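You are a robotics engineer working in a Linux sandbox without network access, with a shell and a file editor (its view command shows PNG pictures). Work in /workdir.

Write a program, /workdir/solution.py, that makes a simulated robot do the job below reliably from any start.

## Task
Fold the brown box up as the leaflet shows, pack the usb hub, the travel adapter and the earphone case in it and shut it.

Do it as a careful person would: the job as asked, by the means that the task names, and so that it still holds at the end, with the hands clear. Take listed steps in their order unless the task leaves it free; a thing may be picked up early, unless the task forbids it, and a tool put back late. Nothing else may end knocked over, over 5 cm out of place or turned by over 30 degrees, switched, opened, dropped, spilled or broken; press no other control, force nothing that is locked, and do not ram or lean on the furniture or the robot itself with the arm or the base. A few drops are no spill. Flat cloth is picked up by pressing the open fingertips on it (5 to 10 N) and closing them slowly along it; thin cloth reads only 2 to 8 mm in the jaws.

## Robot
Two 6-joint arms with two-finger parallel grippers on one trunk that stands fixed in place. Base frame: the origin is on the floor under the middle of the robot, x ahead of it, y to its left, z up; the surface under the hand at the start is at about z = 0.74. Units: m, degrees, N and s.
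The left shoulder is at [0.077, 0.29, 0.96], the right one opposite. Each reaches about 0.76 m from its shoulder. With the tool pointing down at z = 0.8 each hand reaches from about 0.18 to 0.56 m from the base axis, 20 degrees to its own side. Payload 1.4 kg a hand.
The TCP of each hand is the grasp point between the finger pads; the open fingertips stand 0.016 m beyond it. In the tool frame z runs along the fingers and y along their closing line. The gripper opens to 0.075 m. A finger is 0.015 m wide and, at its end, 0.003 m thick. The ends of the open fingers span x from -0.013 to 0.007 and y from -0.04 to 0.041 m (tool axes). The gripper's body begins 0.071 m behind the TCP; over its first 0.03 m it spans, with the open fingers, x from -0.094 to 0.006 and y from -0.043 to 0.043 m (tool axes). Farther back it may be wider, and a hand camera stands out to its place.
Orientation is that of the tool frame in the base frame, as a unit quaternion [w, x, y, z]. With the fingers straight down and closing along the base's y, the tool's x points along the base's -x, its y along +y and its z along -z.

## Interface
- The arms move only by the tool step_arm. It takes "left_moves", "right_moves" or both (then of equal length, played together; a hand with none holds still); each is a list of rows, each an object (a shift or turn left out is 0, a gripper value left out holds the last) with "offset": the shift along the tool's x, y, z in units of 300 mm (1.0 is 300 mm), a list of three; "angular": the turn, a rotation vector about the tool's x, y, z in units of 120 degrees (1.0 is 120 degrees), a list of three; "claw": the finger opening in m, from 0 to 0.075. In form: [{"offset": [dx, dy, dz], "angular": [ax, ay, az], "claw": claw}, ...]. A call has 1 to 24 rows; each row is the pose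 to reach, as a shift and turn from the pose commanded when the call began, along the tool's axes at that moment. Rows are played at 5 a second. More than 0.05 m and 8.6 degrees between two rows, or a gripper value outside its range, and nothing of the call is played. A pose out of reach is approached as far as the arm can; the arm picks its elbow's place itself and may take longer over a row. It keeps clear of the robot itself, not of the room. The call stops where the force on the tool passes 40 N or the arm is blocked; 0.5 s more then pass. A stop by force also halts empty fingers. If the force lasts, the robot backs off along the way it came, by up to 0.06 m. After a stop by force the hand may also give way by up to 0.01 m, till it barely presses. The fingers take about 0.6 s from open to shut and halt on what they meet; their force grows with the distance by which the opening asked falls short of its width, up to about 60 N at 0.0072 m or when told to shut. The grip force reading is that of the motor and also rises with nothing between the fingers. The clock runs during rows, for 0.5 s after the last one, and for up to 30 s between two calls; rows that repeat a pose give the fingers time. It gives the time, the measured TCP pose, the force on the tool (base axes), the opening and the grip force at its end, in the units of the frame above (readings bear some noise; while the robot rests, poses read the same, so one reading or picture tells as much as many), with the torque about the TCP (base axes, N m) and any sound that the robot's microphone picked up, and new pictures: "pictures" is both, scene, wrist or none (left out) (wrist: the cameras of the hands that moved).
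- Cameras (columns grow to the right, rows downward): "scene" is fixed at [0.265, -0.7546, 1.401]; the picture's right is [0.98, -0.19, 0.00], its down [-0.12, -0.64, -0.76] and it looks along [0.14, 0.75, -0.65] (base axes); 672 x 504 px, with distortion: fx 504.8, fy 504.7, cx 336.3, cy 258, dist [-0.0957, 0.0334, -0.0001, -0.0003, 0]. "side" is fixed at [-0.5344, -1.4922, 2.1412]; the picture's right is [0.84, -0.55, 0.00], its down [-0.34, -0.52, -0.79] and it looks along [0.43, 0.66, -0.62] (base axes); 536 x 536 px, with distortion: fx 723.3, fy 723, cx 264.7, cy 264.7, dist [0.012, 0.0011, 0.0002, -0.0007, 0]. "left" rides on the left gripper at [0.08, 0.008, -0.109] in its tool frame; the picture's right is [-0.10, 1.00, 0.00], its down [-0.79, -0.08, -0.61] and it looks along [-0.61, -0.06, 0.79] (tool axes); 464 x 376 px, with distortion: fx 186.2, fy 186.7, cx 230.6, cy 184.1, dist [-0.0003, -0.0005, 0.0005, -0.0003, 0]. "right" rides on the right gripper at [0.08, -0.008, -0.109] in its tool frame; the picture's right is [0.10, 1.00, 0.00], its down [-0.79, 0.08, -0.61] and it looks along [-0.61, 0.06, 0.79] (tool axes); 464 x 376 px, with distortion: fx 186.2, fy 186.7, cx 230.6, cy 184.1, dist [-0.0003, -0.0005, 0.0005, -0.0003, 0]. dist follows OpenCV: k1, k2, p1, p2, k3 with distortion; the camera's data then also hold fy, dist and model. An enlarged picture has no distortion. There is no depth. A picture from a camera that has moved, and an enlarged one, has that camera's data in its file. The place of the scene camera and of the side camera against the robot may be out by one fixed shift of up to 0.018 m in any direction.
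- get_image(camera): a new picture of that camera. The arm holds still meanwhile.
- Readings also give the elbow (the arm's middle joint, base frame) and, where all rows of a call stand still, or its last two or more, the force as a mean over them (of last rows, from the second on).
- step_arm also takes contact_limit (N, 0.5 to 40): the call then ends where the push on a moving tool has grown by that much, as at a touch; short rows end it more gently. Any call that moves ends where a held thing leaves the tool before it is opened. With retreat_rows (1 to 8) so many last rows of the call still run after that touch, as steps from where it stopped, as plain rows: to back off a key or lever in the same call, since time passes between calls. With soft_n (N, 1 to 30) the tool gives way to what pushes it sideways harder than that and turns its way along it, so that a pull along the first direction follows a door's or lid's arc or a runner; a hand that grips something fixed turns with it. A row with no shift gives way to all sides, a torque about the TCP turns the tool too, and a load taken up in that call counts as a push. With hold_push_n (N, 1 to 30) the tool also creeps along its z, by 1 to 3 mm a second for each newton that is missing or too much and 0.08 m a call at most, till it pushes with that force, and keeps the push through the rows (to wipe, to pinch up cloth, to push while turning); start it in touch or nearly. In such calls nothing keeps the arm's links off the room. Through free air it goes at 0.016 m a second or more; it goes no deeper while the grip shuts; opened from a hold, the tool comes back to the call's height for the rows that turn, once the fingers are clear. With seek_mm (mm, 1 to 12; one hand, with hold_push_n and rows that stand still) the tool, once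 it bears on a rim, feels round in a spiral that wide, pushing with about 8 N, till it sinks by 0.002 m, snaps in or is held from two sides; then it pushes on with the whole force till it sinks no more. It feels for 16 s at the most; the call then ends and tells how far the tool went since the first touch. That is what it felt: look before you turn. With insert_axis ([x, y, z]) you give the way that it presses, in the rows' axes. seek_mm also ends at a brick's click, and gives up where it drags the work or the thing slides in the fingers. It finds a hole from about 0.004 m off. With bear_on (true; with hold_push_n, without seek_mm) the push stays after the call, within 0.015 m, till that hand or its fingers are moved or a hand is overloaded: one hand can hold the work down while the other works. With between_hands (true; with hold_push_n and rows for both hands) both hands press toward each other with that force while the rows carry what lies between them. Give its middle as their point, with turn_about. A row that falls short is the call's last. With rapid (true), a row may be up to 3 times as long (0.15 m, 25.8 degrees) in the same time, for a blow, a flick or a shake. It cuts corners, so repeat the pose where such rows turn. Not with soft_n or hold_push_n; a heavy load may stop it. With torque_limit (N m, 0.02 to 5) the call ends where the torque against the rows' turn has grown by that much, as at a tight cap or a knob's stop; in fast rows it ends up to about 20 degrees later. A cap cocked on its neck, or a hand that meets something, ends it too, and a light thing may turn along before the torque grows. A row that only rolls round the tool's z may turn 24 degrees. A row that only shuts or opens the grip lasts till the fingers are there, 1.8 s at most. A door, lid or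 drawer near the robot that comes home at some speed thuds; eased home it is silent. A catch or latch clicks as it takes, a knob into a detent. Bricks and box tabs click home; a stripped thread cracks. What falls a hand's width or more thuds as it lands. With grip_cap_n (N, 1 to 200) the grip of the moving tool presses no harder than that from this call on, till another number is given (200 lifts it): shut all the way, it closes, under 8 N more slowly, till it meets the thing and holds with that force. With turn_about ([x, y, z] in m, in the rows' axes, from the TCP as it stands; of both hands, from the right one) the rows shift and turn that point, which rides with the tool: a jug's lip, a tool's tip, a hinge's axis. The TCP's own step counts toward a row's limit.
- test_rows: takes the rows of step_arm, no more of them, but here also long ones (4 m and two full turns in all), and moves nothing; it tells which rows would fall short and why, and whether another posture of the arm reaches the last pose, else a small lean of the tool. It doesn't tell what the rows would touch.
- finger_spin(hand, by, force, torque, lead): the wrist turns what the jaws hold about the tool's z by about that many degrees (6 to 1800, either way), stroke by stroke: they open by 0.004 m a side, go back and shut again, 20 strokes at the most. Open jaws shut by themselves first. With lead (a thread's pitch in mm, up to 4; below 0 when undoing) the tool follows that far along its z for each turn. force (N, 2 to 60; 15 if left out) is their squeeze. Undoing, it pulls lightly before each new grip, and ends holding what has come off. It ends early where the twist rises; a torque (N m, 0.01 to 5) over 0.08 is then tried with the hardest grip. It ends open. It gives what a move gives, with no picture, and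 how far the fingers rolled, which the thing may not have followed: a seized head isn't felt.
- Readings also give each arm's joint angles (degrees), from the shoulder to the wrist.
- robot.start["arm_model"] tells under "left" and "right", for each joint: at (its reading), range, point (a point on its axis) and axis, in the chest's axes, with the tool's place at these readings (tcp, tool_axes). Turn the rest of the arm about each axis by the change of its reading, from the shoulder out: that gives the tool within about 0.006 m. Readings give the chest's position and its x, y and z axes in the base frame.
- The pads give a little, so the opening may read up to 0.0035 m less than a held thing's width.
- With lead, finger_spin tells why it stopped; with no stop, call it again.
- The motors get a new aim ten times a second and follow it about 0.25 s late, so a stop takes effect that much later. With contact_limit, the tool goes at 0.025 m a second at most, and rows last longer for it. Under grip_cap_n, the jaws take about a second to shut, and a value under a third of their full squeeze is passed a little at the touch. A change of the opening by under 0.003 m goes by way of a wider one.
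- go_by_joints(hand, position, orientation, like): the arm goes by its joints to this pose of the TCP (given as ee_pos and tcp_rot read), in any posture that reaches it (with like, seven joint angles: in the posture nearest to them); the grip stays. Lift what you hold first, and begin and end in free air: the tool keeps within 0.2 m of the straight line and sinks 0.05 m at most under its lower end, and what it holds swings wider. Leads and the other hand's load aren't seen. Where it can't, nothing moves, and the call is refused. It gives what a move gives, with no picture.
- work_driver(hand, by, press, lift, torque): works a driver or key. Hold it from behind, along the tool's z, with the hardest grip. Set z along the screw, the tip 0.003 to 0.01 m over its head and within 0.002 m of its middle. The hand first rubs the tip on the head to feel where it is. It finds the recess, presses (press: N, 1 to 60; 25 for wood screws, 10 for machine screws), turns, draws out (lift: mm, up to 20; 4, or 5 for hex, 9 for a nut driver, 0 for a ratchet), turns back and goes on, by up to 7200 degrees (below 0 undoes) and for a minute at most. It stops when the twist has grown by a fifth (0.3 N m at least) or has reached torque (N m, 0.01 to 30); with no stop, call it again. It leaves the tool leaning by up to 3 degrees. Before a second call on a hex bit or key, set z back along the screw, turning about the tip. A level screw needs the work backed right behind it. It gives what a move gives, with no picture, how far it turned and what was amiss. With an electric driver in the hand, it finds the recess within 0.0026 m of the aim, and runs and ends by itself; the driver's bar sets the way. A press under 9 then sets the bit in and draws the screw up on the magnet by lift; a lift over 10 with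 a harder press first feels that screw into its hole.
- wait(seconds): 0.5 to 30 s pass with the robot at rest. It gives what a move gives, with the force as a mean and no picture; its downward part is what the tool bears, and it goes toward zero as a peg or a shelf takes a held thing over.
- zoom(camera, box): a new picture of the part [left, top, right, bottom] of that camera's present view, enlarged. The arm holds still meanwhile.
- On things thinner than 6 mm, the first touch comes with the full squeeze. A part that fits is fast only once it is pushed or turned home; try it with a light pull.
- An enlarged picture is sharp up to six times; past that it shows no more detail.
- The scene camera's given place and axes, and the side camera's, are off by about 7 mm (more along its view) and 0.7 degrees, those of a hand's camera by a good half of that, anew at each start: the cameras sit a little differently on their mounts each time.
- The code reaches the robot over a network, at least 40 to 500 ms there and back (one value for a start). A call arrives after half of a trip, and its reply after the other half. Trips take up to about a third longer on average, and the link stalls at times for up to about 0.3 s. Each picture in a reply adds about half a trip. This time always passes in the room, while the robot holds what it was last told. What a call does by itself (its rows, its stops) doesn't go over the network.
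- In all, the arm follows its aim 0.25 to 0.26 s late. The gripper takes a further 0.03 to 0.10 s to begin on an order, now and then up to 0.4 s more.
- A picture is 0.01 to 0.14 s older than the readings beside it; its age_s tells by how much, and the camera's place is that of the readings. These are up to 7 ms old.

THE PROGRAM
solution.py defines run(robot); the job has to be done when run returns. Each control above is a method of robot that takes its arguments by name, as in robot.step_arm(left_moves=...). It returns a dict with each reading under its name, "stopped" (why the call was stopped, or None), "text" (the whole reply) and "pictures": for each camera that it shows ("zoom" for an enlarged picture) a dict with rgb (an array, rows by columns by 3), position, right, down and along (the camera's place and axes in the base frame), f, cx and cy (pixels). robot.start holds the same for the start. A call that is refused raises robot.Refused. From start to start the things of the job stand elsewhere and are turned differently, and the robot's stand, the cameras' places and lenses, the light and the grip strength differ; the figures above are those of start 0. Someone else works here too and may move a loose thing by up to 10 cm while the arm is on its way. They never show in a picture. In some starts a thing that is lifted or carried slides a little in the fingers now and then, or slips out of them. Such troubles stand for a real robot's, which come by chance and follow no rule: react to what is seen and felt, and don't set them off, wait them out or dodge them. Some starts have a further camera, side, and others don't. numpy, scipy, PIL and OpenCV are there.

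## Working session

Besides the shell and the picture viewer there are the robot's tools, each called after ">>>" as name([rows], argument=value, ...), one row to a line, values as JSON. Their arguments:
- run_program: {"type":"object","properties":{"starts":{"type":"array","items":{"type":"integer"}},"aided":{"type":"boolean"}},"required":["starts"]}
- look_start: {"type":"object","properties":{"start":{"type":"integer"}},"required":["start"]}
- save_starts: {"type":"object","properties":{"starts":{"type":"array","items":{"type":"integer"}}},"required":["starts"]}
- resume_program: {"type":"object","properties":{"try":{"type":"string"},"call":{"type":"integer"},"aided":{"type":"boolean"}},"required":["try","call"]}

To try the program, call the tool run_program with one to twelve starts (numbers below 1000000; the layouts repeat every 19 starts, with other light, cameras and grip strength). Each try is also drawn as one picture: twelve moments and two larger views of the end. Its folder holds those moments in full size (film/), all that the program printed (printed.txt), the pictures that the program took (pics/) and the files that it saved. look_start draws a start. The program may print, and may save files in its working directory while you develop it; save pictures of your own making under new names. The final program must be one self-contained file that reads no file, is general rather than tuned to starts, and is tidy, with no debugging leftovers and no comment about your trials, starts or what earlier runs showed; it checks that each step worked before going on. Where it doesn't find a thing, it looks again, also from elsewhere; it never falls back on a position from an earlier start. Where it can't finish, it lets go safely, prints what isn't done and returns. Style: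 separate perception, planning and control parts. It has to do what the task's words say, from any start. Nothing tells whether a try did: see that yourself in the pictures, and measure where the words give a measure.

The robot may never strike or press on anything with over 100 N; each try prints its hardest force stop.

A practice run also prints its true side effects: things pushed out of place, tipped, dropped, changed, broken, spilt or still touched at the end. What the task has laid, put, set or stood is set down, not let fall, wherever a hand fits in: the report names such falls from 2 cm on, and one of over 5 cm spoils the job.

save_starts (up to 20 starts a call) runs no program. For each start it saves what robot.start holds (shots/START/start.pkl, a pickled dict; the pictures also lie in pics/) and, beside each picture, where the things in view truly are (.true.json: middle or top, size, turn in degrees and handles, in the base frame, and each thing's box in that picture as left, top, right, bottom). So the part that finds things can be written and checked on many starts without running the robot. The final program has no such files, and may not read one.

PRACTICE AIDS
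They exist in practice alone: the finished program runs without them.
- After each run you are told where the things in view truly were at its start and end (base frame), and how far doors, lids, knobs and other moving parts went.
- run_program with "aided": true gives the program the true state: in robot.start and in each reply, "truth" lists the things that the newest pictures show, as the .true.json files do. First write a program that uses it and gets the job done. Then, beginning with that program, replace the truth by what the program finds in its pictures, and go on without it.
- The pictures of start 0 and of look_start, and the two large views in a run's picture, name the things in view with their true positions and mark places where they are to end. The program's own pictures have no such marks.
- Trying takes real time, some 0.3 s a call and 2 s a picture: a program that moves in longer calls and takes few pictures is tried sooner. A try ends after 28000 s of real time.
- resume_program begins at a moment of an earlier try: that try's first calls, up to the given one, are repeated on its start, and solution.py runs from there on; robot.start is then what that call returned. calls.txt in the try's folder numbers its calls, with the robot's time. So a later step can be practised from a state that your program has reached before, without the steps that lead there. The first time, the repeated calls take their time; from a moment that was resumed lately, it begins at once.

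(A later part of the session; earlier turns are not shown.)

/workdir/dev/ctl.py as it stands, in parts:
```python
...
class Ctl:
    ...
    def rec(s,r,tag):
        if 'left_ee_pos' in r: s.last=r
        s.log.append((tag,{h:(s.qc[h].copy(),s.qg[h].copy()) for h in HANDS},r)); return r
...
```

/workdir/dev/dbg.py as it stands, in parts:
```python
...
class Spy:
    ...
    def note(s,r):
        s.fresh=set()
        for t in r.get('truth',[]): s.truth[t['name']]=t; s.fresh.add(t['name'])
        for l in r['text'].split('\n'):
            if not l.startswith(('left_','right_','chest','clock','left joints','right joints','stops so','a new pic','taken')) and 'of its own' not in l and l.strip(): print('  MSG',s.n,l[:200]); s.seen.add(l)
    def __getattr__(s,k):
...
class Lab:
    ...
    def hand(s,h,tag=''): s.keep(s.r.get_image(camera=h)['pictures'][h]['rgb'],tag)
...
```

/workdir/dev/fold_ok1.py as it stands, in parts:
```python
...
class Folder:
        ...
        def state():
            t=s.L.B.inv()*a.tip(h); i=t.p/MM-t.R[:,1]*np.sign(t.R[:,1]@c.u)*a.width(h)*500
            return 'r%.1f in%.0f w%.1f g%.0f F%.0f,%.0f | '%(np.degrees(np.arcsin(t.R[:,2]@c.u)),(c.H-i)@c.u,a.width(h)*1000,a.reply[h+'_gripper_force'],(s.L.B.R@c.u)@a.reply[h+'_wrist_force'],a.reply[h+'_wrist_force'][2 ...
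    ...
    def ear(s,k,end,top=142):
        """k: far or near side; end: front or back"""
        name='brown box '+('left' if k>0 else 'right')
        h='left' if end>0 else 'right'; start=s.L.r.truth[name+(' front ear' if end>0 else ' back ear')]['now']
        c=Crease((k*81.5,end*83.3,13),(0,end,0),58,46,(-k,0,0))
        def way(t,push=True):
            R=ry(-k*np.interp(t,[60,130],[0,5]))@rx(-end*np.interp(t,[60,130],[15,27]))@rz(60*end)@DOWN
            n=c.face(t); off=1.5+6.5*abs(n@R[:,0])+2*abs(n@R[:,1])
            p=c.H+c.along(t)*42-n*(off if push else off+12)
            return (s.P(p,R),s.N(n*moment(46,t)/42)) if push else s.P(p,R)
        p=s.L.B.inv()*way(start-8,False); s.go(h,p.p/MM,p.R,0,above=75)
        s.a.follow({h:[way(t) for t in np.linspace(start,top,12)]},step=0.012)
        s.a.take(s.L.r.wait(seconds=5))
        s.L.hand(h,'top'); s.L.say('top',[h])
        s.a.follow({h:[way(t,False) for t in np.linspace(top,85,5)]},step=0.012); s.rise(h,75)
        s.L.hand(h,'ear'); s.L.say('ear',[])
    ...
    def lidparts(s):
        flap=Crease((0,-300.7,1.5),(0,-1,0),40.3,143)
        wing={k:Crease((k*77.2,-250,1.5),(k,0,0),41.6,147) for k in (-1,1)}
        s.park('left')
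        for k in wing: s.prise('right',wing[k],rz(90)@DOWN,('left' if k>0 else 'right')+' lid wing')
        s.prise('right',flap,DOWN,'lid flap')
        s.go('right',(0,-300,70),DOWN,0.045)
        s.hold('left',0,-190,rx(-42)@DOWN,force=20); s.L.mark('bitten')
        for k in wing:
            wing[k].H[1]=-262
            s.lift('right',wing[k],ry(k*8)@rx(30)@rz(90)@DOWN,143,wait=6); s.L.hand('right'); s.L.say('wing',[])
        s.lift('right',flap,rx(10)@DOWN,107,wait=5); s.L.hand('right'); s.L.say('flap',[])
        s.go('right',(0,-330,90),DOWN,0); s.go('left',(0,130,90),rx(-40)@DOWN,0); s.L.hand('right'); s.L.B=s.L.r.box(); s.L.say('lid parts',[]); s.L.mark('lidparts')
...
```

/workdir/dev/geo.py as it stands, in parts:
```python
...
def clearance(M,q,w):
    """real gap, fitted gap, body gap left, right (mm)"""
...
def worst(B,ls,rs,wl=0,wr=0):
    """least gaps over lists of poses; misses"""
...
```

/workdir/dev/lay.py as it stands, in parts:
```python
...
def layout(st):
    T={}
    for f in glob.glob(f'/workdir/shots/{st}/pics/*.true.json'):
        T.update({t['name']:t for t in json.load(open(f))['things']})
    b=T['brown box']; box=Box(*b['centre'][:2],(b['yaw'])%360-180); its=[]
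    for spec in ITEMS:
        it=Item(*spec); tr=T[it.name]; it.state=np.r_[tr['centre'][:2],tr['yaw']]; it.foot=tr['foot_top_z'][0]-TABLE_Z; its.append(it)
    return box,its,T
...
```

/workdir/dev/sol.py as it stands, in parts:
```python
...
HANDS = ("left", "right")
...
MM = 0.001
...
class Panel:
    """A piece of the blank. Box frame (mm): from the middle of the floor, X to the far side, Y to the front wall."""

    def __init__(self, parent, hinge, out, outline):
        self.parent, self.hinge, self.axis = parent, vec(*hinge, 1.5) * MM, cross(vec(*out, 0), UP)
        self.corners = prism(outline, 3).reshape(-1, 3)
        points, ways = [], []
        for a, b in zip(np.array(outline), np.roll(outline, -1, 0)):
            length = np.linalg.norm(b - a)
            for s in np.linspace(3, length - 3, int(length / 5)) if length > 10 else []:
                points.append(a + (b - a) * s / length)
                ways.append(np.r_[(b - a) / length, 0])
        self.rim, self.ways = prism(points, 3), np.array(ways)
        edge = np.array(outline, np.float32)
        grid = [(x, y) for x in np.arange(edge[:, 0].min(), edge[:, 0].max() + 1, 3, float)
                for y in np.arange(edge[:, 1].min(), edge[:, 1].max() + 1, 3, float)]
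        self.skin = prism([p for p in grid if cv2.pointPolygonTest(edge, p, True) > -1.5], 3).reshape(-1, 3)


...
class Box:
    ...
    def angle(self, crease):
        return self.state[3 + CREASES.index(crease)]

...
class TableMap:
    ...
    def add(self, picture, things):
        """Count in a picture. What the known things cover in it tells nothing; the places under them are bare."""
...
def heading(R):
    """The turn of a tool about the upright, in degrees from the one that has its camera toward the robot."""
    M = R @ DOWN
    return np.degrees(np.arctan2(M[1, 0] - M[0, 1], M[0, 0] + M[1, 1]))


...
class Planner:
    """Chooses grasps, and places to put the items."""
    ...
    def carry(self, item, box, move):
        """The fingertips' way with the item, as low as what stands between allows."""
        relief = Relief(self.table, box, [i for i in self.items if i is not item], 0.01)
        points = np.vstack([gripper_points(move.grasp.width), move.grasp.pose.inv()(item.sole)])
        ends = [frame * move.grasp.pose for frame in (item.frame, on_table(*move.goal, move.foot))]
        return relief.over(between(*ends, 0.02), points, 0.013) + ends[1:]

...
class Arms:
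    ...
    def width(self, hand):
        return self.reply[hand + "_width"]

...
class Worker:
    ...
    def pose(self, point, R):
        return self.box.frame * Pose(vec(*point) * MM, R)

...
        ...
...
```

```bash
        low = {h: arms.aim(h) for h in goals if ways[h][0].p[2] > arms.aim(h).p[2] + 0.012}
        if low:
            arms.follow({h: [p, p.shifted(0.006 * UP), ways[h][0]] for h, p in low.items()}, 0.03, slack=0.02, rest=0)
        arms.follow({h: way[1:] for h, way in ways.items()}, 0.042, 7.5, slack=0.03, rest=2,
                    claw={h: claw for h in goals}, grip_cap_n=200)
        high = {h: goal for h, goal in goals.items() if arms.aim(h).gap(goal)[0] > 0.001}
        if high:
            arms.follow(high, rest=2)

    def stand_by(self, *hands):
        """Take these hands out of the other's way."""
        goals = {h: look_pose(h, 0.3, 0.3, 0.93, 0, 0) for h in hands}
        goals = {h: goal for h, goal in goals.items() if self.arms.aim(h).gap(goal)[0] > 0.02}
        if goals:
            self.travel(goals)

    def let_go(self):
        """Stop pressing, open the jaws a little and lift both hands clear."""
        arms = self.arms
        arms.anchor()
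        for hand in HANDS:
            if arms.width(hand) > 0.001 and arms.reply[hand + "_gripper_force"] > 2:
                arms.grip(hand, min(0.075, arms.width(hand) + 0.014), grip_cap_n=200)
            tip = arms.aim(hand)
            if tip.p[2] < TABLE_Z + 0.12:
                arms.follow({hand: tip.shifted(-0.03 * tip.R[:, 2])}, slack=0.03)
        if self.planner:
            for hand in HANDS:
                self.stand_by(hand)

    def hold(self, hand, point, R, force=18):
        """Pin the card down with the shut fingers."""
        point = vec(*point)
        self.travel({hand: self.pose(point + 9 * UP, R)})
        self.arms.follow({hand: [self.pose(point, R), (self.pose(point - UP, R), self.push(-force * UP))]}, 0.005)

    # looking

    def picture(self, hand):
        shot = self.robot.get_image(camera=hand)["pictures"][hand]
        return Picture(shot, hand, self.arms.links(hand), self.arms.width(hand), self.arms.model[hand])

    def floor(self, x, y):
        """The height that a thing at this place stands on."""
        poses, spot = self.box.poses(), self.table.cells(vec(x, y))
        flat = [poses[n](p.corners) for n, p in PANELS.items() if poses[n].R[2, 2] > 0.99]
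        return 0.003 * self.table.cover(flat)[spot]

    def survey(self):
        """Look the table over: learn the arms' errors, and where the blank, the items and the bare table are."""
        self.arms.anchor()
        pictures, place = [], None
        for offset in (vec(0, 0, 0), vec(-0.03, 0, 0.03), vec(0, 0, -0.03)):
            fresh = []
            for views in SURVEY:
                self.arms.follow({h: between(self.arms.aim(h), view.shifted(offset), 0.04)[1:] for h, view in views.items()},
                                 0.042, 7.5, slack=0.03, claw={h: 0.0 for h in HANDS}, rest=3)
                fresh += [self.picture(h) for h in HANDS]
            pictures, place = fresh, self.calibration.learn(fresh)
            if place is not None:
                self.box = Box(*place)
                if all([find_item(item, pictures, self.floor) for item in self.items]):
                    break
        else:
            raise Trouble("the blank or an item isn't to be seen")
        for picture in pictures:
            self.table.add(picture, [self.box] + self.items)
        self.table.finish([self.box] + self.items)
        self.station = choose_station(self.table)
        self.planner = Planner(self.arms.model, self.table, self.items, self.station)

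    def refine(self):
        """Learn the arms' errors once more, in postures like those of the work."""
        pictures = []
        for views in WORK_VIEWS:
            self.travel({h: self.pose(p, rx(lean) @ rz(turn) @ DOWN) for h, (p, lean, turn) in zip(HANDS, views)})
            pictures += [self.picture(h) for h in HANDS]
        place = self.calibration.learn(pictures, self.box.state[:3])
        if place is not None:
            self.box = Box(*place)

    def look(self, hand):
        """Measure the box from where this hand is, or failing that from higher up."""
        self.box.loosen(0.006, 2.0)
        if track_box(self.box, self.picture(hand)):
            return
        start, claw = self.arms.aim(hand), round(self.arms.width(hand), 3)
        for height in (0.16, 0.21):
            self.travel({hand: look_pose(hand, 0.37, 0.2, TABLE_Z + height, -50, 8)})
            if track_box(self.box, self.picture(hand)):
                self.travel({hand: start}, max(claw, 0.0))
                return self.box.loosen(0.002, 1.0)
        raise Trouble("the box isn't to be seen")

    def look_from(self, hand, point, R, claw=0.0):
        self.travel({hand: self.pose(point, R)}, claw)
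        self.look(hand)

    def find(self, item):
        """Look for an item round where it was last, then all over the table."""
        views = [self.planner.view(item.state, swing) for swing in (0, 50, -50)]
        views += [(h, pair[h]) for pair in SURVEY[:5] for h in HANDS]
        pictures = []
        for hand, pose in views:
            self.stand_by(OTHER[hand])
            self.travel({hand: pose})
            pictures = pictures[-2:] + [self.picture(hand)]
            if len(pictures) > 1 and find_item(item, pictures, self.floor):
                return
        raise Trouble("the %s isn't to be seen" % item.name)

    # moving things

    def move_item(self, item, move):
        """Carry out a transfer. Wherever the item is afterwards, it has been seen there."""
        arms, (hand, grasp, width, opening) = self.arms, move.grasp
        self.stand_by(OTHER[hand])
        planned = item.frame
        self.travel({hand: (planned * grasp).shifted(0.05 * UP)}, opening)
        if not confirm_item(item, [self.picture(hand)]):
            return self.find(item)
        shift, turn = planned.gap(item.frame)
        if shift > 0.01 or turn > 15:
            return
        try:
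            arms.follow({hand: [(item.frame * grasp).shifted(0.035 * UP), item.frame * grasp]}, 0.012)
            arms.settle(hand, 0.002, 2)
            arms.grip(hand, 0.0, rows=7, grip_cap_n=30)
            if not width - 0.007 < arms.width(hand) < width + 0.011:
                raise Trouble("the grasp missed")
            way = self.planner.carry(item, self.box, move)
            above = way[-1].shifted(0.012 * UP)
            arms.follow({hand: way[:-1] + [above]}, 0.022, 7.5, slack=0.01, carrying=True)
            arms.settle(hand, 0.002, 1, carrying=True)
            arms.follow({hand: [way[-1], (way[-1].shifted(-0.001 * UP), wrench(-1.5 * UP))]}, 0.005, carrying=True)
            item.state, item.foot = move.goal, move.foot
            arms.grip(hand, min(0.075, arms.width(hand) + 0.013), grip_cap_n=200)
            arms.follow({hand: [way[-1], way[-1].shifted(0.055 * UP)]}, slack=0.01, rest=2)
            if confirm_item(item, [self.picture(hand)]):
                return
        except Trouble:
            item.state = np.r_[arms.tip(hand).p[:2], item.state[2]]
            self.let_go()
        self.find(item)

    def drag(self, goal):
        """Two fingertips, pressed on the card, take the box along to the goal."""
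        arms, start, down = self.arms, self.box.state[:3].copy(), 9
        frames = [on_table(*(start + (goal - start) * t)) for t in np.linspace(0, 1, 5)]
        lines = {"left": (10,) if self.box.angle("front wall") > 20 else (10, 60, 110), "right": (-180, -220, -270)}
        tracks, R = {}, {}
        for h in HANDS:
            tracks[h] = min(([f(vec(0, y, 2) * MM) for f in frames] for y in lines[h]),
                            key=lambda track: max(np.linalg.norm(self.planner.outward(h, p)) for p in track))
            R[h] = self.planner.leaning(h, *tracks[h])
        self.travel({h: Pose(tracks[h][0] + 0.01 * UP, R[h]) for h in HANDS})
        arms.follow({h: [Pose(tracks[h][0] + MM * UP, R[h]), (Pose(tracks[h][0], R[h]), wrench(-down * UP))]
                     for h in HANDS}, 0.005)
        ways = {}
        for h, track in tracks.items():
            off, way = (arms.tip(h).p - track[0]) * (1, 1, 0), track[-1] - track[0]
            pull = wrench(0.55 * down * way / max(0.01, np.linalg.norm(way)) - down * UP)
            ways[h] = [(Pose(p + off, R[h]), pull) for p in track] + [(Pose(track[-1] + off, R[h]), wrench(-down * UP))]
        arms.follow(ways, 0.012)
        self.box.state[:3] = goal
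        self.box.loosen(0.008, 3.0)
        lifted = {h: Pose(arms.tip(h).p, R[h]) for h in HANDS}
        arms.follow({h: [p, p.shifted(0.085 * UP)] for h, p in lifted.items()}, slack=0.02, rest=2)
        self.look("left")

    def place_box(self, goal, within=(0.01, 0.015, 4)):
        """See that the box lies at the goal, give or take so much."""
        for _ in range(5):
            if (np.abs(self.box.state[:3] - goal) < within).all():
                return
            self.drag(goal)
        raise Trouble("the box can't be put straight")
E
cat > src/g_fold.py <<'E'
class Folder(Worker):
    """The single folds."""

    def bite(self, hand, crease, R, behind, down, inward):
        """One finger pins the card behind the crease; the other takes the flat panel's edge and levers it up.

        Gives how far behind the crease the finger was, and whether the edge stayed in the jaws."""
        arms, c = self.arms, crease
        wide = min(75, c.length + behind + 7)
        flat, roll, span, held = -np.degrees(3 / wide), 32, None, False

        def jaws(angle, width, z=2):
            return self.pose(np.r_[(c.point - behind * c.out)[:2], z] + c.along(angle) * width / 2, c.turn(angle) @ R)

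        def load(angle, width, force, outer=0.0, pull=0.0):
            lever = c.along(angle) * width / 2
            return self.push(-UP * force * (1 - outer) - c.out * pull, -lever) + self.push(-UP * force * outer, lever)
        arms.follow({hand: jaws(flat, wide, 14)}, claw={hand: wide * MM}, grip_cap_n=200)
        try:
            arms.follow({hand: [jaws(flat, wide, 3), (jaws(flat, wide), load(0, wide, 5, 0.5)),
                                (jaws(flat, wide), load(0, wide, down, 0.25))]}, 0.004)
            arms.follow({hand: [(jaws(flat, wide - 8), load(0, wide, down, 0.25, inward))]},
                        claw={hand: (c.length - 14) * MM}, rest=6, grip_cap_n=13)
            span = arms.width(hand) / MM
            arms.follow({hand: [(jaws(a, span - a / 12), load(a, span, down, -0.06, inward))
                                for a in np.linspace(2, roll, 7)]}, turn=2.6, rest=0, carrying=True)
            held = arms.width(hand) > (c.length - 5) * MM and arms.reply[hand + "_gripper_force"] > 2
            if held:
                arms.wait(2)
            arms.follow({hand: [(jaws(roll, span), load(roll, span, down)), (jaws(roll, wide), load(roll, wide, down / 2))]},
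                        0.008, 5, claw={hand: wide * MM})
        except Trouble as trouble:
            held = None if "force" in str(trouble) else False
        arms.follow({hand: [jaws(flat if span is None else roll, wide), jaws(flat, wide, 24)]}, 0.008, claw={hand: wide * MM})
        arms.follow({hand: jaws(flat, wide, 60)}, 0.03, rest=2)
        return span and span - c.length, held

    def prise(self, hand, crease, R, least, inward=3):
        """Bite at a flat panel till its edge stands off the table by this angle."""
        behind, down, home = 13, 22, self.box.state[:3].copy()
        for _ in range(9):
            wide = min(75, crease.length + 20)
            if np.abs((self.box.state[:3] - home) / (0.014, 0.02, 6)).max() > 1:
                self.place_box(home)
            self.stand_by(OTHER[hand])
            above = np.r_[(crease.point + crease.out * (wide / 2 - 13))[:2], 60]
            if self.arms.aim(hand).gap(self.pose(above, R))[0] > 0.02 or self.arms.width(hand) < 0.04:
                self.look_from(hand, above, R, wide * MM)
            if self.box.angle(crease.name) >= least:
                return
            was, held = self.bite(hand, crease, R, behind, down, inward)
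            self.box.expect(crease.name, max(self.box.angle(crease.name), 18 if held else 8), 9)
            self.look(hand)
            if held is None:
                down = max(17, down - 2)
            elif not held and was is not None and was > -8:
                behind = np.clip(behind + np.clip(8.5 - was, -2.5, 2.5), 7, 17)
        raise Trouble("the %s doesn't come off the table" % crease.name)

    def sweep(self, hand, crease, R, top):
        """The outer finger of the open jaws carries a raised panel over to this angle. Gives the angle that it felt."""
        arms, c, gap, radius, start = self.arms, crease, 45, crease.length - 11, self.box.angle(crease.name)
        inward = -R[:, 1] * np.sign(R[:, 1] @ c.out) * gap / 2

        def at(point, force):
            return self.pose(point + inward, R), self.push(force, -inward)

        def edge(angle):
            return np.maximum(c.point + c.along(angle) * c.length - c.face(angle) * 1.5 - UP * 13, (-1e3, -1e3, 0))

        def onto(angle):
            return c.point + c.along(angle) * radius - c.face(angle) * np.interp(angle, (90, 180), (1.5, 3.5))
        first = start if start > 40 else 0
        self.travel({hand: at(edge(first) + c.out * 10 + UP * 8, 0 * UP)[0]}, gap * MM)
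        if not first:
            arms.follow({hand: [at(edge(0) + c.out * 9, 0 * UP), at(edge(0) + c.out * 7, -UP), at(edge(0), -UP - c.out),
                                at(edge(0), -UP - c.out * 5)]}, 0.004)
        if first < 70:
            arms.follow({hand: [at(edge(a), c.face(a) * c.moment(a - first) / c.length
                                   - c.along(a) * np.interp(a, (45, 75), (4, 0)))
                                for a in np.arange(max(first, 14), 76, 5)]}, 0.008, rest=0)
        angle, bias = max(90, first + 15), np.zeros(3)
        for _ in range(16):
            force = c.face(angle) * c.moment(angle) / radius * np.clip((angle - first) / 45, 0, 1)
            arms.follow({hand: [at(onto(angle), force + bias)]}, 0.005)
            miss = self.finger(hand, c.out) - onto(angle)
            felt = angle + np.degrees(np.arctan2(miss @ c.face(angle), radius + miss @ c.along(angle)))
            if felt > top - 2:
                break
            bias += c.face(angle) * (angle == top) - 0.15 * miss
            bias *= min(1, 13 / np.linalg.norm(bias))
            angle = min(top, max(angle, felt + 16))
        arms.wait(4)
        arms.follow({hand: [at(onto(angle), force * 0.7)]
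                     + [at(onto(a) + c.out * 2, 0 * UP) for a in np.linspace(angle - 20, 0.55 * angle, 5)]}, 0.012)
        return felt

    def fold(self, hand, crease, R, least, holder, view):
        """Fold a panel, and past its place, till it stays at this angle or a little more."""
        top = overfold(least) - 3
        for _ in range(5):
            self.look_from(hand, (*crease.point[:2], 75), R, 0.045)
            self.hold(OTHER[hand], *holder)
            felt = self.sweep(hand, crease, R, top)
            self.box.expect(crease.name, KEPT * (felt - 13), 25)
            self.look_from(hand, view, R, 0.045)
            angle = self.box.angle(crease.name)
            if angle >= least:
                return
            if angle > 45:
                top = min(165, felt + (least + 2 - angle) / KEPT)
        raise Trouble("the %s doesn't stay up" % crease.name)

    def clamp(self, hand, k):
        """Pinch a side from above and hold it upright."""
        angle = self.box.angle(END[k] + " side")
        R = ry(k * (90 - angle)) @ rx(-38 * SIDE[hand]) @ rz(-90 * SIDE[hand]) @ DOWN
        pose = self.pose((k * (81.5 + 30 * np.cos(np.radians(angle))), 48 * SIDE[hand], 33), R)
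        self.travel({hand: pose}, 0.034)
        self.arms.settle(hand)
        self.arms.grip(hand, 0.0, rows=6, grip_cap_n=25)
        if self.arms.width(hand) < 0.0008:
            raise Trouble("the jaws missed the side")
        self.arms.follow({hand: [(pose, self.push(-10 * UP))]})

    def swing_ear(self, hand, k, name, top):
        """The shut fingers push an ear of an upright side round, into the box."""
        end, start = SIDE[hand], min(self.box.angle(name), 40) - 4
        c = Crease(name, (k * 81.5, end * 83.3, 13), (0, end, 0), 58, 46, (-k, 0, 0))

        def way(angle, off):
            R = (ry(-k * np.interp(angle, (60, 130), (0, 5))) @ rx(-end * np.interp(angle, (60, 130), (15, 27)))
                 @ rz(60 * end) @ DOWN)
            n = c.face(angle)
            return self.pose(c.point + c.along(angle) * 42 - n * (off + 6.5 * abs(n @ R[:, 0]) + 2 * abs(n @ R[:, 1])), R)
        self.travel({hand: way(start - 8, 13.5).shifted(0.06 * UP)})
        self.look(hand)
        self.arms.follow({hand: way(start - 8, 13.5)})
        self.arms.follow({hand: [(way(a, 1.5), self.push(c.face(a) * c.moment(a) / 42))
                                 for a in np.linspace(start, top, 12)]}, 0.012)
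        self.arms.wait(4)
        self.arms.follow({hand: [way(a, 13.5) for a in np.linspace(top, 85, 5)]}, 0.012)
        self.box.expect(name, KEPT * (top - 13), 30)

    def wall_finger(self, y, z, lean, gap=0, force=(0, 0)):
        """The left hand with its inner finger at this place in the box's middle plane."""
        R = rx(-lean) @ DOWN
        half = R[:, 1] * gap / 2
        return self.pose(vec(0, y, z) + half, R), self.push((0, *force), -half)

    def roll_wall(self):
        """Raise the front wall from its end, turn the inner wall over the ears and pinch the two together."""
        arms, at, bias = self.arms, self.wall_finger, np.zeros(2)
        if self.box.angle("front wall") < 20:
            self.travel({"left": at(207, 14, 30)[0]})
            arms.follow({"left": [at(203, 2, 30), at(190, 2, 30, 0, (-1, 0)), at(188, 3, 30, 0, (-3, 0))]}, 0.005)
            arms.follow({"left": [at(183, 18, 30, 0, (-3, 0.3)), at(172, 36, 30, 0, (-2, 0.5)),
                                  at(152, 52, 30, 0, (-1.5, 0.5)), at(120, 60, 30, 0, (-1.5, 0.5))]}, 0.006)
        else:
            self.travel({"left": at(190, 45, 30)[0]})
            arms.follow({"left": [at(152, 52, 30, 0, (-1, 0)), at(120, 60, 30, 0, (-1.5, 0.5))]}, 0.006)
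        arms.follow({"left": [at(120, 61, 32, 48, (-1.5, 0))]}, 0.01, claw={"left": 0.048})
        arms.follow({"left": [at(104, 70, 32, 48, (-1.5, 0)), at(88, 72, 32, 48, (-1.5, -0.5))]}, 0.006)
        for y, z, lean, gap, force in [(76, 69, 30, 48, (-1.5, -0.5)), (65, 64, 27, 48, (-1.5, -1)),
                                       (58, 57, 22, 48, (-1.5, -1.5)), (56, 51, 18, 47, (-1, -2)),
                                       (56, 45, 14, 45, (-1, -2.5)), (60, 36, 9, 40, (-1, -3)), (67, 28, 3, 30, (-1, -3))]:
            arms.follow({"left": [at(y, z, lean, gap, bias + force)]}, 0.004, 3, claw={"left": gap * MM})
            miss = self.finger("left", (0, -1, 0))[1:] - (y, z)
            bias = vec(bias[0] - 0.15 * miss[0], np.clip(bias[1] - 0.3 * miss[1], -4, 2))
        arms.follow({"left": [at(72, 23, 0, 22, (0, -3))]}, 0.006, claw={"left": 0.02}, rest=2)
        arms.follow({"left": [at(78, 21, 0, 10, (0, -4))]}, 0.006, claw={"left": 0.0}, grip_cap_n=200, rest=10)
        for name in ("front wall", "wall top", "inner wall"):
            self.box.expect(name, READY_TO_PACK[name], 3)

    def click_wall(self):
        """While the left jaws keep the rolled wall together, the right hand presses its tabs home."""
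        arms, R = self.arms, rx(45) @ rz(-45) @ DOWN

        def loose(y, z, gap, turn):
            lean = ry(turn) @ DOWN
            return self.pose(vec(0, y, z) + lean[:, 1] * gap / 2, lean)
        arms.grip("left", 0.013)
        arms.follow({"left": loose(76, 26, 13, 20)}, turn=3)
        arms.follow({"left": loose(78, 26, 10, 20)}, claw={"left": 0.0095}, rest=4)
        self.travel({"right": self.pose((-62, 0, 80), R)})
        y = self.finger("left")[1] + 6
        arms.follow({"right": self.pose((-62, y, 68), R)})
        for force in (14, 19, 23, 26):
            if arms.clicks >= 2:
                break
            try:
                arms.follow({"right": [(self.pose((-62, y, 52), R), self.push(-force * UP))]}, 0.004, rest=4)
            except Trouble:
                continue
        arms.follow({"right": [self.pose(p, R) for p in ((-62, y, 54), (-62, y, 70), (-62, 0, 90))]}, 0.012)
        arms.grip("left", 0.03)
        arms.follow({"left": [loose(83, 42, 0, 20), loose(83, 62, 0, 10), loose(83, 90, 0, 0)]}, 0.015, rest=2)

    def raise_back(self):
        """Pull the lid up by its near wing, so that the back wall's crease yields and the lid's doesn't."""
        arms, x = self.arms, -77.2 - 31 * np.cos(np.radians(self.box.angle("near wing")))

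        def turned(angle):
            return rx(np.interp(angle, (20, 70), (12, -1))) @ rz(90) @ DOWN

        def at(angle, pull):
            point = lid_point(angle, angle * 0.1, 133, 29, x - angle / 25)
            out = unit(point - (x, -86.5, 0))
            return (self.pose(point, turned(angle)),
                    self.push(out * pull + vec(0, out[2], -out[1]) * crease_moment(167, angle) / 170))
        self.look_from("right", lid_point(0, 0, 133, 75, x), turned(0), 0.026)
        self.hold("left", (-20, 5, 3), rx(-43) @ rz(-90) @ DOWN, 14)
        arms.follow({"right": self.pose(lid_point(0, 0, 133, 29, x), turned(0))})
        arms.grip("right", 0.0, rows=6, grip_cap_n=12)
        if arms.width("right") < 0.0008:
            raise Trouble("the jaws missed the wing")
        arms.follow({"right": [at(a, 2.5) for a in (10, 20, 30, 45, 60, 70, 83)]}, 0.015, carrying=True)
        arms.wait(3)
        arms.follow({"right": [at(a, 1) for a in (65, 45)]}, 0.015)
        arms.grip("right", 0.02, grip_cap_n=200)
        tip = arms.aim("right")
        arms.follow({"right": tip.shifted(-0.05 * tip.R[:, 2] + 0.02 * self.box.frame.R[:, 1])})

    def close_lid(self):
        """The right hand brings the lid over from behind; the left one holds the box, then tucks the flap in."""
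        arms, steep, mild = self.arms, rx(-57) @ DOWN, rx(-24) @ DOWN

        def left(pull):
            return self.pose((0, 83, 52), steep), self.push((0, -pull, -16))

        def right(wall, lid, along, more=0.0, forward=0.0):
            a = np.radians(wall + lid)
            force = vec(0, np.sin(a), np.cos(a)) * (max(crease_moment(155, lid), 64) / along + more)
            return (self.pose(lid_point(wall, lid, along), rx(np.interp(lid, (0, 60), (50, 30))) @ DOWN),
                    self.push(force + (0, forward, 0)))

        def tuck(y, force):
            return self.pose((0, y, 63), mild), self.push((0, *force))

        def lid_angle():
            _, y, z = self.finger("right")
            return 90 - np.degrees(np.arctan2(z - 52.4, y + 86.5))
        self.look_from("left", (0, 100, 95), rx(-40) @ DOWN)
        self.hold("left", (0, 83, 53), steep, 16)
        behind = rx(50) @ DOWN
        self.travel({"right": self.pose((0, -345, 150), behind)})
        arms.follow({"right": self.pose((0, -320, 40), behind)}, 0.03)
        arms.follow({"right": [(self.pose((0, -200, 36), behind), self.push((0, 1, 0))), right(50, 0, 40)],
                     "left": [left(2)]}, 0.012)
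        arms.follow({"right": [right(65, 0, 40), right(80, 5, 40), right(88, 12, 40)], "left": [left(3)]}, 0.008)
        arms.follow({"right": [right(89, a, 40, 0, 0.5) for a in (30, 45, 55)], "left": [left(2)]}, 0.004)
        arms.follow({"right": [right(89, 60, 60, 0, 1), right(89, 64, 85, 0, 1.5), right(89, 64, 80)]}, 0.005)
        arms.follow({"left": [self.pose(p, steep) for p in ((0, 83, 54), (0, 90, 62), (0, 125, 64))]
                     + [self.pose((0, 125, 63), mild)]}, 0.012)
        arms.follow({"right": [right(89, 73, 80)]}, 0.004)
        arms.follow({"left": [tuck(102, (0, 0)), tuck(86, (-2, 0))],
                     "right": [right(89, 73, 80), right(89, 72, 80, 0.5, 1)]}, 0.005)
        arms.follow({"left": [tuck(72, (-3.5, 0))], "right": [right(88, 71, 80, 1, 1.5)]}, 0.004)
        for more in (3, 5, 7):
            arms.follow({"right": [right(88, 82, 80, more, 1.5)], "left": [tuck(72, (-3.5, 1))]}, 0.004, rest=3)
            if lid_angle() > 79.5:
                break
        arms.follow({"left": [self.pose((0, 100, 68), mild)], "right": [right(89, 84, 80, 3, 0.5)]}, 0.008)
        for more in (3, 6, 9):
            arms.follow({"right": [right(89, 90, 80, more)]}, 0.004, rest=4)
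            if lid_angle() > 88.5:
                break
        arms.follow({h: [arms.aim(h), arms.aim(h).shifted(0.008 * UP), arms.aim(h).shifted(0.07 * UP)] for h in HANDS})
E
cat > src/h_job.py <<'E'
# ---------------------------------------------------------------- the job

class Job(Folder):
    """The steps of the leaflet and the packing; each is checked, and tried again if it hasn't worked."""

    def attempt(self, action, tries=3):
        for left in range(tries - 1, -1, -1):
            try:
                return action()
            except Trouble:
                if not left:
                    raise
                self.let_go()

    def make_room(self):
        """Put aside the items that lie where the box is to be folded, and draw the blank there."""
        for _ in range(12):
            blocked = keep_clear(self.table, self.box, self.station)
            todo = [i for i in self.items if (self.table.cover([i.block]) & blocked).any()]
            if not todo:
                break
            for item in todo:
                move = self.planner.parking(item, self.box, blocked)
                if move:
                    self.move_item(item, move)
                    break
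            else:
                raise Trouble("the %s can't be put aside" % todo[0].name)
        else:
            raise Trouble("the items stay in the way")
        self.stand_by("right")
        self.look_from("left", (0, 60, 110), self.planner.leaning("left", self.box.frame(vec(0, 0.06, 0))))
        self.place_box(self.station + DRAWN_IN)

    def start_inner_wall(self):
        """Lift the end of the front wall off the table, for a finger to get under it later."""
        self.prise("left", Crease("inner wall", (0, 144.5, 1.5), (0, 1, 0), 47.8, 156), DOWN, 11)

    def raise_side(self, k):
        crease = Crease(END[k] + " side", (k * 81.5, 40, 1.5), (k, 0, 0), 50, 167)
        self.place_box(self.station + DRAWN_IN * (k > 0))
        self.prise("left", crease, rz(-90) @ DOWN, 17, 3 if k < 0 else -1)
        for end in ("front", "back"):
            self.box.expect("%s %s ear" % (END[k], end), -5, 4)
        self.fold("left", crease, ry(8 * k) @ rx(-22) @ rz(-90) @ DOWN, 84.5,
                  ((-k * 50, -55, 3), rx(35) @ rz(90 + 20 * k) @ DOWN), (k * 25, 45, 85))

    def fold_ear(self, k, hand):
        name = "%s %s ear" % (END[k], "front" if hand == "left" else "back")
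        self.stand_by(*HANDS)
        self.clamp(OTHER[hand], k)
        self.swing_ear(hand, k, name, 143 if hand == "left" else 153)
        self.arms.follow({OTHER[hand]: self.arms.aim(OTHER[hand])}, rest=0)
        self.arms.grip(OTHER[hand], 0.03, rows=3, grip_cap_n=200)
        self.stand_by(OTHER[hand])
        self.look_from(hand, (k * 10, SIDE[hand] * 70, 90), rx(-15 * SIDE[hand]) @ rz(-60 * SIDE[hand]) @ DOWN)
        if self.box.angle(name) < 50:
            raise Trouble("the %s isn't folded in" % name)
        self.box.expect(name, 87, 3)

    def lock_front(self):
        self.place_box(self.station, (0.014, 0.02, 5))
        self.stand_by("right")
        self.look_from("left", (0, 170, 80), rx(-25) @ DOWN)
        self.arms.clicks = 0
        self.roll_wall()
        self.click_wall()
        for name in ("front wall", "wall top", "inner wall"):
            self.box.expect(name, READY_TO_PACK[name], 3 if self.arms.clicks else 20)
        self.box.loosen(0.008, 2.0)
        self.look("left")
        if not self.arms.clicks:
            raise Trouble("the tabs haven't clicked")

    def fold_lid_part(self, k):
        """The near wing, the flap or the far wing."""
        self.place_box(self.station, (0.012, 0.02, 5))
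        holder = ((0, -190, 3), rx(-42) @ DOWN, 20)
        if k:
            crease = Crease(END[k] + " wing", (k * 77.2, -250, 1.5), (k, 0, 0), 41.6, 147)
            self.prise("right", crease, rz(90) @ DOWN, 17, 3 if k < 0 else -1)
            crease.point[1] = -260
            self.fold("right", crease, ry(8 * k) @ rx(30) @ rz(90) @ DOWN, 87, holder, (k * 30, -270, 80))
        else:
            crease = Crease("flap", (0, -300.7, 1.5), (0, -1, 0), 40.3, 143)
            self.prise("right", crease, DOWN, 17)
            self.fold("right", crease, rx(10) @ DOWN, 56, holder, (0, -275, 80))

    def raise_back_wall(self):
        self.stand_by("left")
        self.place_box(self.station, (0.012, 0.02, 5))
        self.raise_back()
        self.box.expect("back wall", READY_TO_PACK["back wall"], 14)
        self.box.expect("lid", READY_TO_PACK["lid"], 4)
        self.stand_by("right")
        self.look_from("left", (0, 10, 150), rx(-30) @ rz(-80) @ DOWN)
        if self.box.angle("back wall") < 22:
            raise Trouble("the back wall hasn't come up")

    def pack(self):
        for _ in range(14):
            todo = [i for i in self.items if not is_packed(i, self.box)]
            if not todo:
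                return
            moves = [(item, self.planner.packing(item, self.box)) for item in todo]
            if not any(move for _, move in moves):
                blocked = cv2.dilate(self.table.cover(self.box.solids()), np.ones((33, 33)))
                moves = [(item, self.planner.parking(item, self.box, blocked)) for item in todo]
            if not any(move for _, move in moves):
                raise Trouble("there is no way to take the " + todo[0].name)
            self.move_item(*next(pair for pair in moves if pair[1]))
        raise Trouble("the items don't stay in the box")

    def shut(self):
        self.stand_by(*HANDS)
        self.close_lid()
        for name, angle, doubt in (("back wall", 88, 4), ("lid", 88, 20), ("flap", 86, 4)):
            self.box.expect(name, angle, doubt)
        self.arms.wait(3)
        self.stand_by("right")
        self.look_from("left", (0, 60, 170), rx(-20) @ rz(-60) @ DOWN)
        if self.box.angle("lid") < 83:
            self.box.expect("flap", READY_TO_PACK["flap"], 15)
            raise Trouble("the lid doesn't stay shut")

    def steps(self):
        steps = [("find the things", self.survey), ("make room", self.make_room), ("measure the blank", self.refine),
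                 ("start the inner wall", self.start_inner_wall)]
        steps += [("raise the %s side" % END[k], partial(self.raise_side, k)) for k in (1, -1)]
        steps += [("fold in a %s ear" % END[k], partial(self.fold_ear, k, h)) for k in (1, -1) for h in HANDS]
        steps += [("lock the front wall", self.lock_front)]
        steps += [("fold the " + (END[k] + " wing" if k else "flap"), partial(self.fold_lid_part, k)) for k in (-1, 1, 0)]
        return steps + [("raise the back wall", self.raise_back_wall), ("pack the items", self.pack),
                        ("shut the lid", self.shut), ("take the hands away", partial(self.stand_by, *HANDS))]


def run(robot):
    job = Job(robot)
    steps = job.steps()
    for i, (_, step) in enumerate(steps):
        try:
            job.attempt(step)
        except (Trouble, robot.Refused) as trouble:
            print("Not done: %s (%s)." % (", ".join(name for name, _ in steps[i:]), trouble))
            with suppress(Trouble, robot.Refused):
                job.let_go()
            return
    print("The box is folded, packed and shut.")
E
python - <<'E'
s=open('/workdir/src/a_geo.py').read()
s=s.replace("from collections import namedtuple\n","from collections import namedtuple\nfrom contextlib import suppress\nfrom functools import partial\n")
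open('/workdir/src/a_geo.py','w').write(s)
s=open('/workdir/src/e_arms.py').read()
s=s.replace("def settle(self, hand, within=0.0012, tries=3):","def settle(self, hand, within=0.0012, tries=3, **options):")
s=s.replace("{hand: command}, {hand: command}])","{hand: command}, {hand: command}], **options)")
open('/workdir/src/e_arms.py','w').write(s)
E
python src/build.py; cd dev; python -c "import sol"; wc -l sol.py; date
```

```text
1806 sol.py
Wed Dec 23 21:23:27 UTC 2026
```

```bash
cd /workdir; ls runs/086_start12 runs/086_start12/pics | head -20; df -h /workdir | tail -1; du -sh runs; cat > dev/harness.py <<'E'
import sol,pickle,time,traceback,copy,os
from sol import *
np.set_printoptions(precision=1,suppress=True,linewidth=250)
SHORT={'near side':'Ns','far side':'Fs','near front ear':'Nfe','far front ear':'Ffe','near back ear':'Nbe','far back ear':'Fbe','front wall':'fw','wall top':'top','inner wall':'in','back wall':'bw','lid':'lid','near wing':'Nw','far wing':'Fw','flap':'flap'}
def tname(k): return 'brown box '+k.replace('near','right').replace('far','left').replace('wing','lid wing').replace('flap','lid flap')
class Spy:
    def __init__(s,robot):
        s._r=robot; s.start=robot.start; s.Refused=robot.Refused; s.n=0; s.truth={}; s.fresh=set(); s.clock=0; s.f=open('log.txt','w'); s.note(robot.start)
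    def log(s,*a): print('[%d %.0f]'%(s.n,s.clock),*a,file=s.f,flush=True)
    def note(s,r):
        s.clock=r.get('clock',s.clock)
        if r.get('truth'): s.fresh=set()
        for t in r.get('truth',[]): s.truth[t['name']]=t; s.fresh.add(t['name'])
        for l in r['text'].split('\n'):
            if not l.startswith(('left_','right_','chest','clock','left joints','right joints','stops so','a new pic','taken')) and 'of its own' not in l and l.strip(): s.log('  MSG',l[:170])
    def __getattr__(s,k):
        def f(**a):
            try: r=getattr(s._r,k)(**a)
            except s.Refused as e: s.log('  REFUSED',k,e); raise
            s.n+=1; s.note(r); return r
        return f
def boxline(job):
    b=job.box; r=job.robot; t=r.truth.get('brown box'); o='%.0f %.0f %.1f'%(b.state[0]*1000,b.state[1]*1000,b.state[2])
    if t: o+=' (%.0f %.0f %.0f)'%(t['centre'][0]*1000,t['centre'][1]*1000,t['yaw']%360-180)
    for k,v in SHORT.items():
        tr=r.truth[tname(k)]['now'] if tname(k) in r.fresh else None; key=(round(b.angle(k)/2),tr and round(tr/2))
        if (abs(b.angle(k))>2 or abs(tr or 0)>2) and job.said.get(k)!=key: o+=' %s=%.0f'%(v,b.angle(k))+('' if tr is None else '(%.0f)'%tr)
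        job.said[k]=key
    return o
class Logged(Job):
    def picture(s,hand):
        p=Job.picture(s,hand); s.pics.append(dict(n=s.robot.n,hand=hand,q=p.joints,w=s.arms.width(hand),box=copy.deepcopy(s.box),items=[(i.state,i.foot) for i in s.items],errors=p.model.errors.copy(),truth={k:s.robot.truth[k] for k in s.robot.fresh})); return p
    def look(s,hand):
        Job.look(s,hand); s.robot.log(' look',hand[0],boxline(s),'a%d/%.2f'%FIT[-1])
    def bite(s,*a):
        r=Job.bite(s,*a); s.robot.log(' bite',a[1].name,'behind %.1f'%a[3],r); return r
    def sweep(s,*a):
        r=Job.sweep(s,*a); s.robot.log(' sweep',a[1].name,'top %.0f felt %.0f'%(a[3],r)); return r
    def drag(s,goal): s.robot.log(' drag',goal*[1000,1000,1]); Job.drag(s,goal)
    def let_go(s): s.robot.log(' LET GO',' <- '.join(l.strip().split('\n')[0].split(',',1)[-1] for l in traceback.format_exc().split('File')[::-1][:4]),traceback.format_exc().strip().split('\n')[-1][:120]); Job.let_go(s)
    def find(s,item): s.robot.log(' FIND',item.name); Job.find(s,item)
    def itemline(s,i):
        t=s.robot.truth.get(i.name); return '%s %s'%(i.name[:3],i.state*[1000,1000,1])+(' (%.0f %.0f %.0f z%.0f)'%(t['centre'][0]*1000,t['centre'][1]*1000,t['yaw'],t['centre'][2]*1000-740) if t else '')
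    def move_item(s,item,m):
        g=m.grasp; R=(item.frame*g.pose).R
        s.robot.log(' move',s.itemline(item),g.hand[0],'head %.0f lean %.0f open %.0f'%(heading(R),np.degrees(np.arccos(-R[2,2])),g.opening*1000),'to',m.goal*[1000,1000,1])
        Job.move_item(s,item,m); s.robot.log('  now',s.itemline(item))
FIT=[(0,0)]; _fit=sol.fit_box
def fit_spy(*a):
    r=_fit(*a); FIT.append(r[3:]); return r
sol.fit_box=fit_spy
def save(job,name):
    r=job.robot; job.robot=job.arms.robot=None; job.n=r.n
    pickle.dump(job,open(name,'wb')); job.robot=job.arms.robot=r
def drive(robot,last=99,resume=None,extra=None):
    r=Spy(robot); t0=time.time()
    if resume:
        job=pickle.load(open(resume,'rb')); job.robot=job.arms.robot=r; r.n=job.n; job.arms.reply=robot.start if 'left_ee_pos' in robot.start else job.arms.reply
    else:
        job=Logged(r); job.said={}; job.pics=[]; job.next=0
    if extra: extra(job)
    steps=job.steps()
    try:
        while job.next<min(last,len(steps)):
            name,step=steps[job.next]; r.log('STEP',job.next,name,'real %.0f cpu %.0f'%(time.time()-t0,time.process_time()))
            job.attempt(step); job.next+=1
            if job.next==1: r.log(' station',job.station*1000,boxline(job),*[job.itemline(i) for i in job.items])
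            save(job,'at_%d.pkl'%r.n)
        r.log('END real %.0f'%(time.time()-t0)); print('ok',r.n)
    except Exception as e:
        r.log('FAILED',traceback.format_exc()[-900:]); print('FAILED',name,repr(e)[:100])
        try: Job.let_go(job)
        except Exception: pass
    save(job,'end.pkl'); return job
E
cp dev/exp.py dev/exp_survey_old.py; cat > dev/exp.py <<'E'
from harness import *
def run(robot): drive(robot,last=1)
E
cat solution.py
```

```text
runs/086_start12:
calls.txt
film
film.png
pics
printed.txt
solution.py
survey.pkl

runs/086_start12/pics:
000_left.json
000_left.png
000_right.json
000_right.png
000_scene.json
000_scene.png
000_side.json
000_side.png
004_left.json
004_left.png
/dev/vda        252G  2.6G   79G   4% /
993M	runs
import sys; sys.path.insert(0,'/workdir/dev')
from exp import run
```

>>> run_program(starts=[0], aided=true)

```text
start 0: the program ran to its end; ended at 33 s after 25 calls; force stops 0; side effects: none; picture: runs/087_start0/film.png
truly, at the start (base frame, m): brown box middle [0.357, -0.037, 0.741], turned 174.0 degrees; usb hub middle [0.577, 0.141, 0.749], turned -31.0 degrees; brown box inside top [0.357, -0.039, 0.743], turned 174.0 degrees; travel adapter middle [0.551, -0.027, 0.754], turned 99.0 degrees; earphone case middle [0.551, -0.166, 0.752], turned 84.0 degrees; brown box right front ear middle [0.262, 0.085, 0.741], turned to -0.0 degrees (shut 90.0, open 0.0); brown box back wall middle [0.346, -0.149, 0.741], turned to -0.0 degrees (shut 90.0, open 0.0); brown box inner wall middle [0.374, 0.131, 0.741], turned to -0.0 degrees (shut 90.0, open 0.0); brown box wall top middle [0.371, 0.103, 0.741], turned to -0.0 degrees (shut 90.0, open 0.0); brown box right back ear middle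 [0.239, -0.138, 0.741], turned to 0.0 degrees (shut 90.0, open 0.0); brown box front wall middle [0.368, 0.074, 0.741], turned to -0.0 degrees (shut 90.0, open 0.0); brown box lid middle [0.335, -0.256, 0.741], turned to 0.0 degrees (shut 90.0, open 0.0); brown box right lid wing middle [0.238, -0.249, 0.741], turned to 0.0 degrees (shut 90.0, open 0.0); brown box right side middle [0.25, -0.027, 0.741], turned to -0.0 degrees (shut 90.0, open 0.0); brown box left back ear middle [0.452, -0.159, 0.741], turned to 0.0 degrees (shut 90.0, open 0.0); brown box left lid wing middle [0.431, -0.269, 0.741], turned to 0.0 degrees (shut 90.0, open 0.0)
truly, at the end (base frame, m): brown box middle [0.357, -0.037, 0.741], turned 174.0 degrees; usb hub middle [0.577, 0.141, 0.749], turned -31.0 degrees; brown box inside top [0.357, -0.039, 0.743], turned 174.0 degrees; travel adapter middle [0.551, -0.027, 0.754], turned 99.0 degrees; earphone case middle [0.551, -0.166, 0.752], turned 84.0 degrees; brown box back wall middle [0.346, -0.149, 0.741], turned to -0.0 degrees (shut 90.0, open 0.0); brown box left back ear middle [0.452, -0.159, 0.741], turned to 0.0 degrees (shut 90.0, open 0.0); brown box lid middle [0.335, -0.256, 0.741], turned to 0.0 degrees (shut 90.0, open 0.0); brown box inner wall middle [0.374, 0.131, 0.741], turned to -0.0 degrees (shut 90.0, open 0.0); brown box left lid wing middle [0.431, -0.269, 0.741], turned to 0.0 degrees (shut 90.0, open 0.0); brown box wall top middle [0.371, 0.103, 0.741], turned to -0.0 degrees (shut 90.0, open 0.0); brown box right front ear middle [0.262, 0.085, 0.741], turned to -0.0 degrees (shut 90.0, open 0.0); brown box front wall middle [0.368, 0.074, 0.741], turned to -0.0 degrees (shut 90.0, open 0.0); brown box right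 back ear middle [0.239, -0.138, 0.741], turned to 0.0 degrees (shut 90.0, open 0.0); brown box left side middle [0.464, -0.048, 0.741], turned to -0.0 degrees (shut 90.0, open 0.0); brown box right lid wing middle [0.238, -0.249, 0.741], turned to 0.0 degrees (shut 90.0, open 0.0)
truly, parts that move: brown box right front ear turns from 90 (shut) to 0 (open) degrees: -0 at the start, -0 to -0 on the way, -0 at the end; brown box back wall turns from 90 (shut) to 0 (open) degrees: -0 at the start, -0 to -0 on the way, -0 at the end; brown box inner wall turns from 90 (shut) to 0 (open) degrees: -0 at the start, -0 to -0 on the way, -0 at the end; brown box wall top turns from 90 (shut) to 0 (open) degrees: -0 at the start, -0 to -0 on the way, -0 at the end; brown box right back ear turns from 90 (shut) to 0 (open) degrees: 0 at the start, 0 to 0 on the way, 0 at the end; brown box front wall turns from 90 (shut) to 0 (open) degrees: -0 at the start, -0 to -0 on the way, -0 at the end; brown box lid turns from 90 (shut) to 0 (open) degrees: 0 at the start, 0 to 0 on the way, 0 at the end; brown box right lid wing turns from 90 (shut) to 0 (open) degrees: 0 at the start, 0 to 0 on the way, 0 at the end
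ok 25
```

```bash
cd /workdir; cat runs/087_start0/log.txt | cut -c1-250; cat > dev/dry.py <<'E'
import sys,glob
from harness import *
import geo
class DryArms(Arms):
    def links(s,h): return s.goal[h]
    def width(s,h): return s.w[h]
    def settle(s,*a,**k): pass
    def wait(s,t): s.t+=t
    def anchor(s): pass
    def claws(s,claw,cap):
        for h,w in (claw or {}).items(): s.w[h]=max(w,s.held) if cap and cap<100 else w
    def grip(s,h,w,rows=4,**o): s.claws({h:w},o.get('grip_cap_n')); s.t+=rows/5+.8; s.calls+=1
    def play(s,paths,forces,rest=1,touching=(),claw=None,**o):
        s.claws(claw,o.get('grip_cap_n')); n=max(map(len,paths.values())); s.t+=(n+1+rest)/5+.8; s.calls+=1; s.clicks+=any(f[-1][2]<-18 for f in forces.values())*2
        fr=[f for f in traceback.extract_stack() if 'sol.py' in f.filename and f.name not in('follow','attempt')]; where='/'.join(f.name for f in fr[-3:])+':%d'%fr[-1].lineno
        for i in range(n):
            q={h:paths[h][min(i,len(paths[h])-1)] if h in paths else s.goal[h] for h in HANDS}
            c=geo.clearance(s.model,q,s.w); old=s.worst.get(where,np.full(4,999.)); s.worst[where]=np.minimum(old,c)
        for h in paths:
            j=np.degrees(np.abs(np.diff([s.goal[h]]+paths[h],axis=0)).max())
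            if j>16: print('   JUMP',where,h,round(j))
            s.goal[h],s.force[h]=paths[h][-1],forces[h][-1]
class Dry(Job):
    def look(s,h): s.arms.t+=.5; s.npics+=1
    def picture(s,h): s.npics+=1
    def bite(s,h,c,*a): s.arms.held=(c.length+9)*MM; r=Job.bite(s,h,c,*a); s.arms.held=.003; return r
    def sweep(s,h,c,R,top): return Job.sweep(s,h,c,R,top)+4
    def move_item(s,item,m):
        g=m.grasp; R=(item.frame*g.pose).R; way=s.planner.carry(item,s.box,m); loc=np.degrees(np.arcsin(g.pose.R[2,1]))
        s.moves.append('%s:%s h%.0f l%.0f t%.0f r%.0f->%s z%.0f'%(item.name[0],g.hand[0],heading(R),np.degrees(np.arccos(-R[2,2])),(heading(g.pose.R)+45)%90-45,loc,'box' if m.foot else '%.2f,%.2f'%tuple(m.goal[:2]),max(p.p[2] for p in way)*1000-740))
        s.arms.held=g.width; Job.move_item(s,item,m); s.arms.held=.003
    def find(s,item): pass
    def attempt(s,a): a()
    def let_go(s): raise
sol.confirm_item=lambda *a:True
class Cal:
    def learn(s,*a): return None
def dry(job,steps=None,y=None,limit=(22,18,12,12)):
    job.__class__=Dry; a=job.arms; a.__class__=DryArms; a.w={h:0. for h in HANDS}; a.held=.003; a.t=0; a.calls=0; a.worst={}; job.npics=0; job.moves=[]; job.calibration=Cal()
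    a.reply={**a.reply,'left_gripper_force':9,'right_gripper_force':9}
    if y is not None: job.station[1]=y; job.planner=Planner(a.model,job.table,job.items,job.station)
    S=job.steps(); t0=time.time()
    for i in steps or range(1,len(S)):
        if i=='ready': job.box=copy.deepcopy(job.planner.ready); continue
        try: S[i][1]()
        except Trouble as e: print('  TROUBLE',S[i][0],e,[f'{f.name}:{f.lineno}' for f in traceback.extract_tb(e.__traceback__)][-5:])
        for k,c in a.worst.items():
            if (c<limit).any(): print('   close',S[i][0],k,c.astype(int))
        a.worst={}
    print(' y %.3f'%job.station[1],'t %.0f calls %d pics %d cpu %.0f'%(a.t,a.calls,job.npics,time.time()-t0),' | '.join(job.moves))
if __name__=='__main__':
    for y in map(float,sys.argv[1:]): dry(pickle.load(open(glob.glob('/workdir/runs/087_start0/at_*.pkl')[0],'rb')),y=y)
E
cd dev; timeout 500 python dry.py 0.05
```

```text
[0 0] STEP 0 find the things real 0 cpu 0
[25 32]  station [395.  20.   0.] 351 -37 -6.1 (357 -37 -6) usb [573.5 136.6 147.5] (577 141 -31 z9) tra [543.5 -29.2  98. ] (551 -27 99 z14) ear [ 541.9 -166.3   85.2] (551 -166 84 z12)
[25 32] END real 47
```

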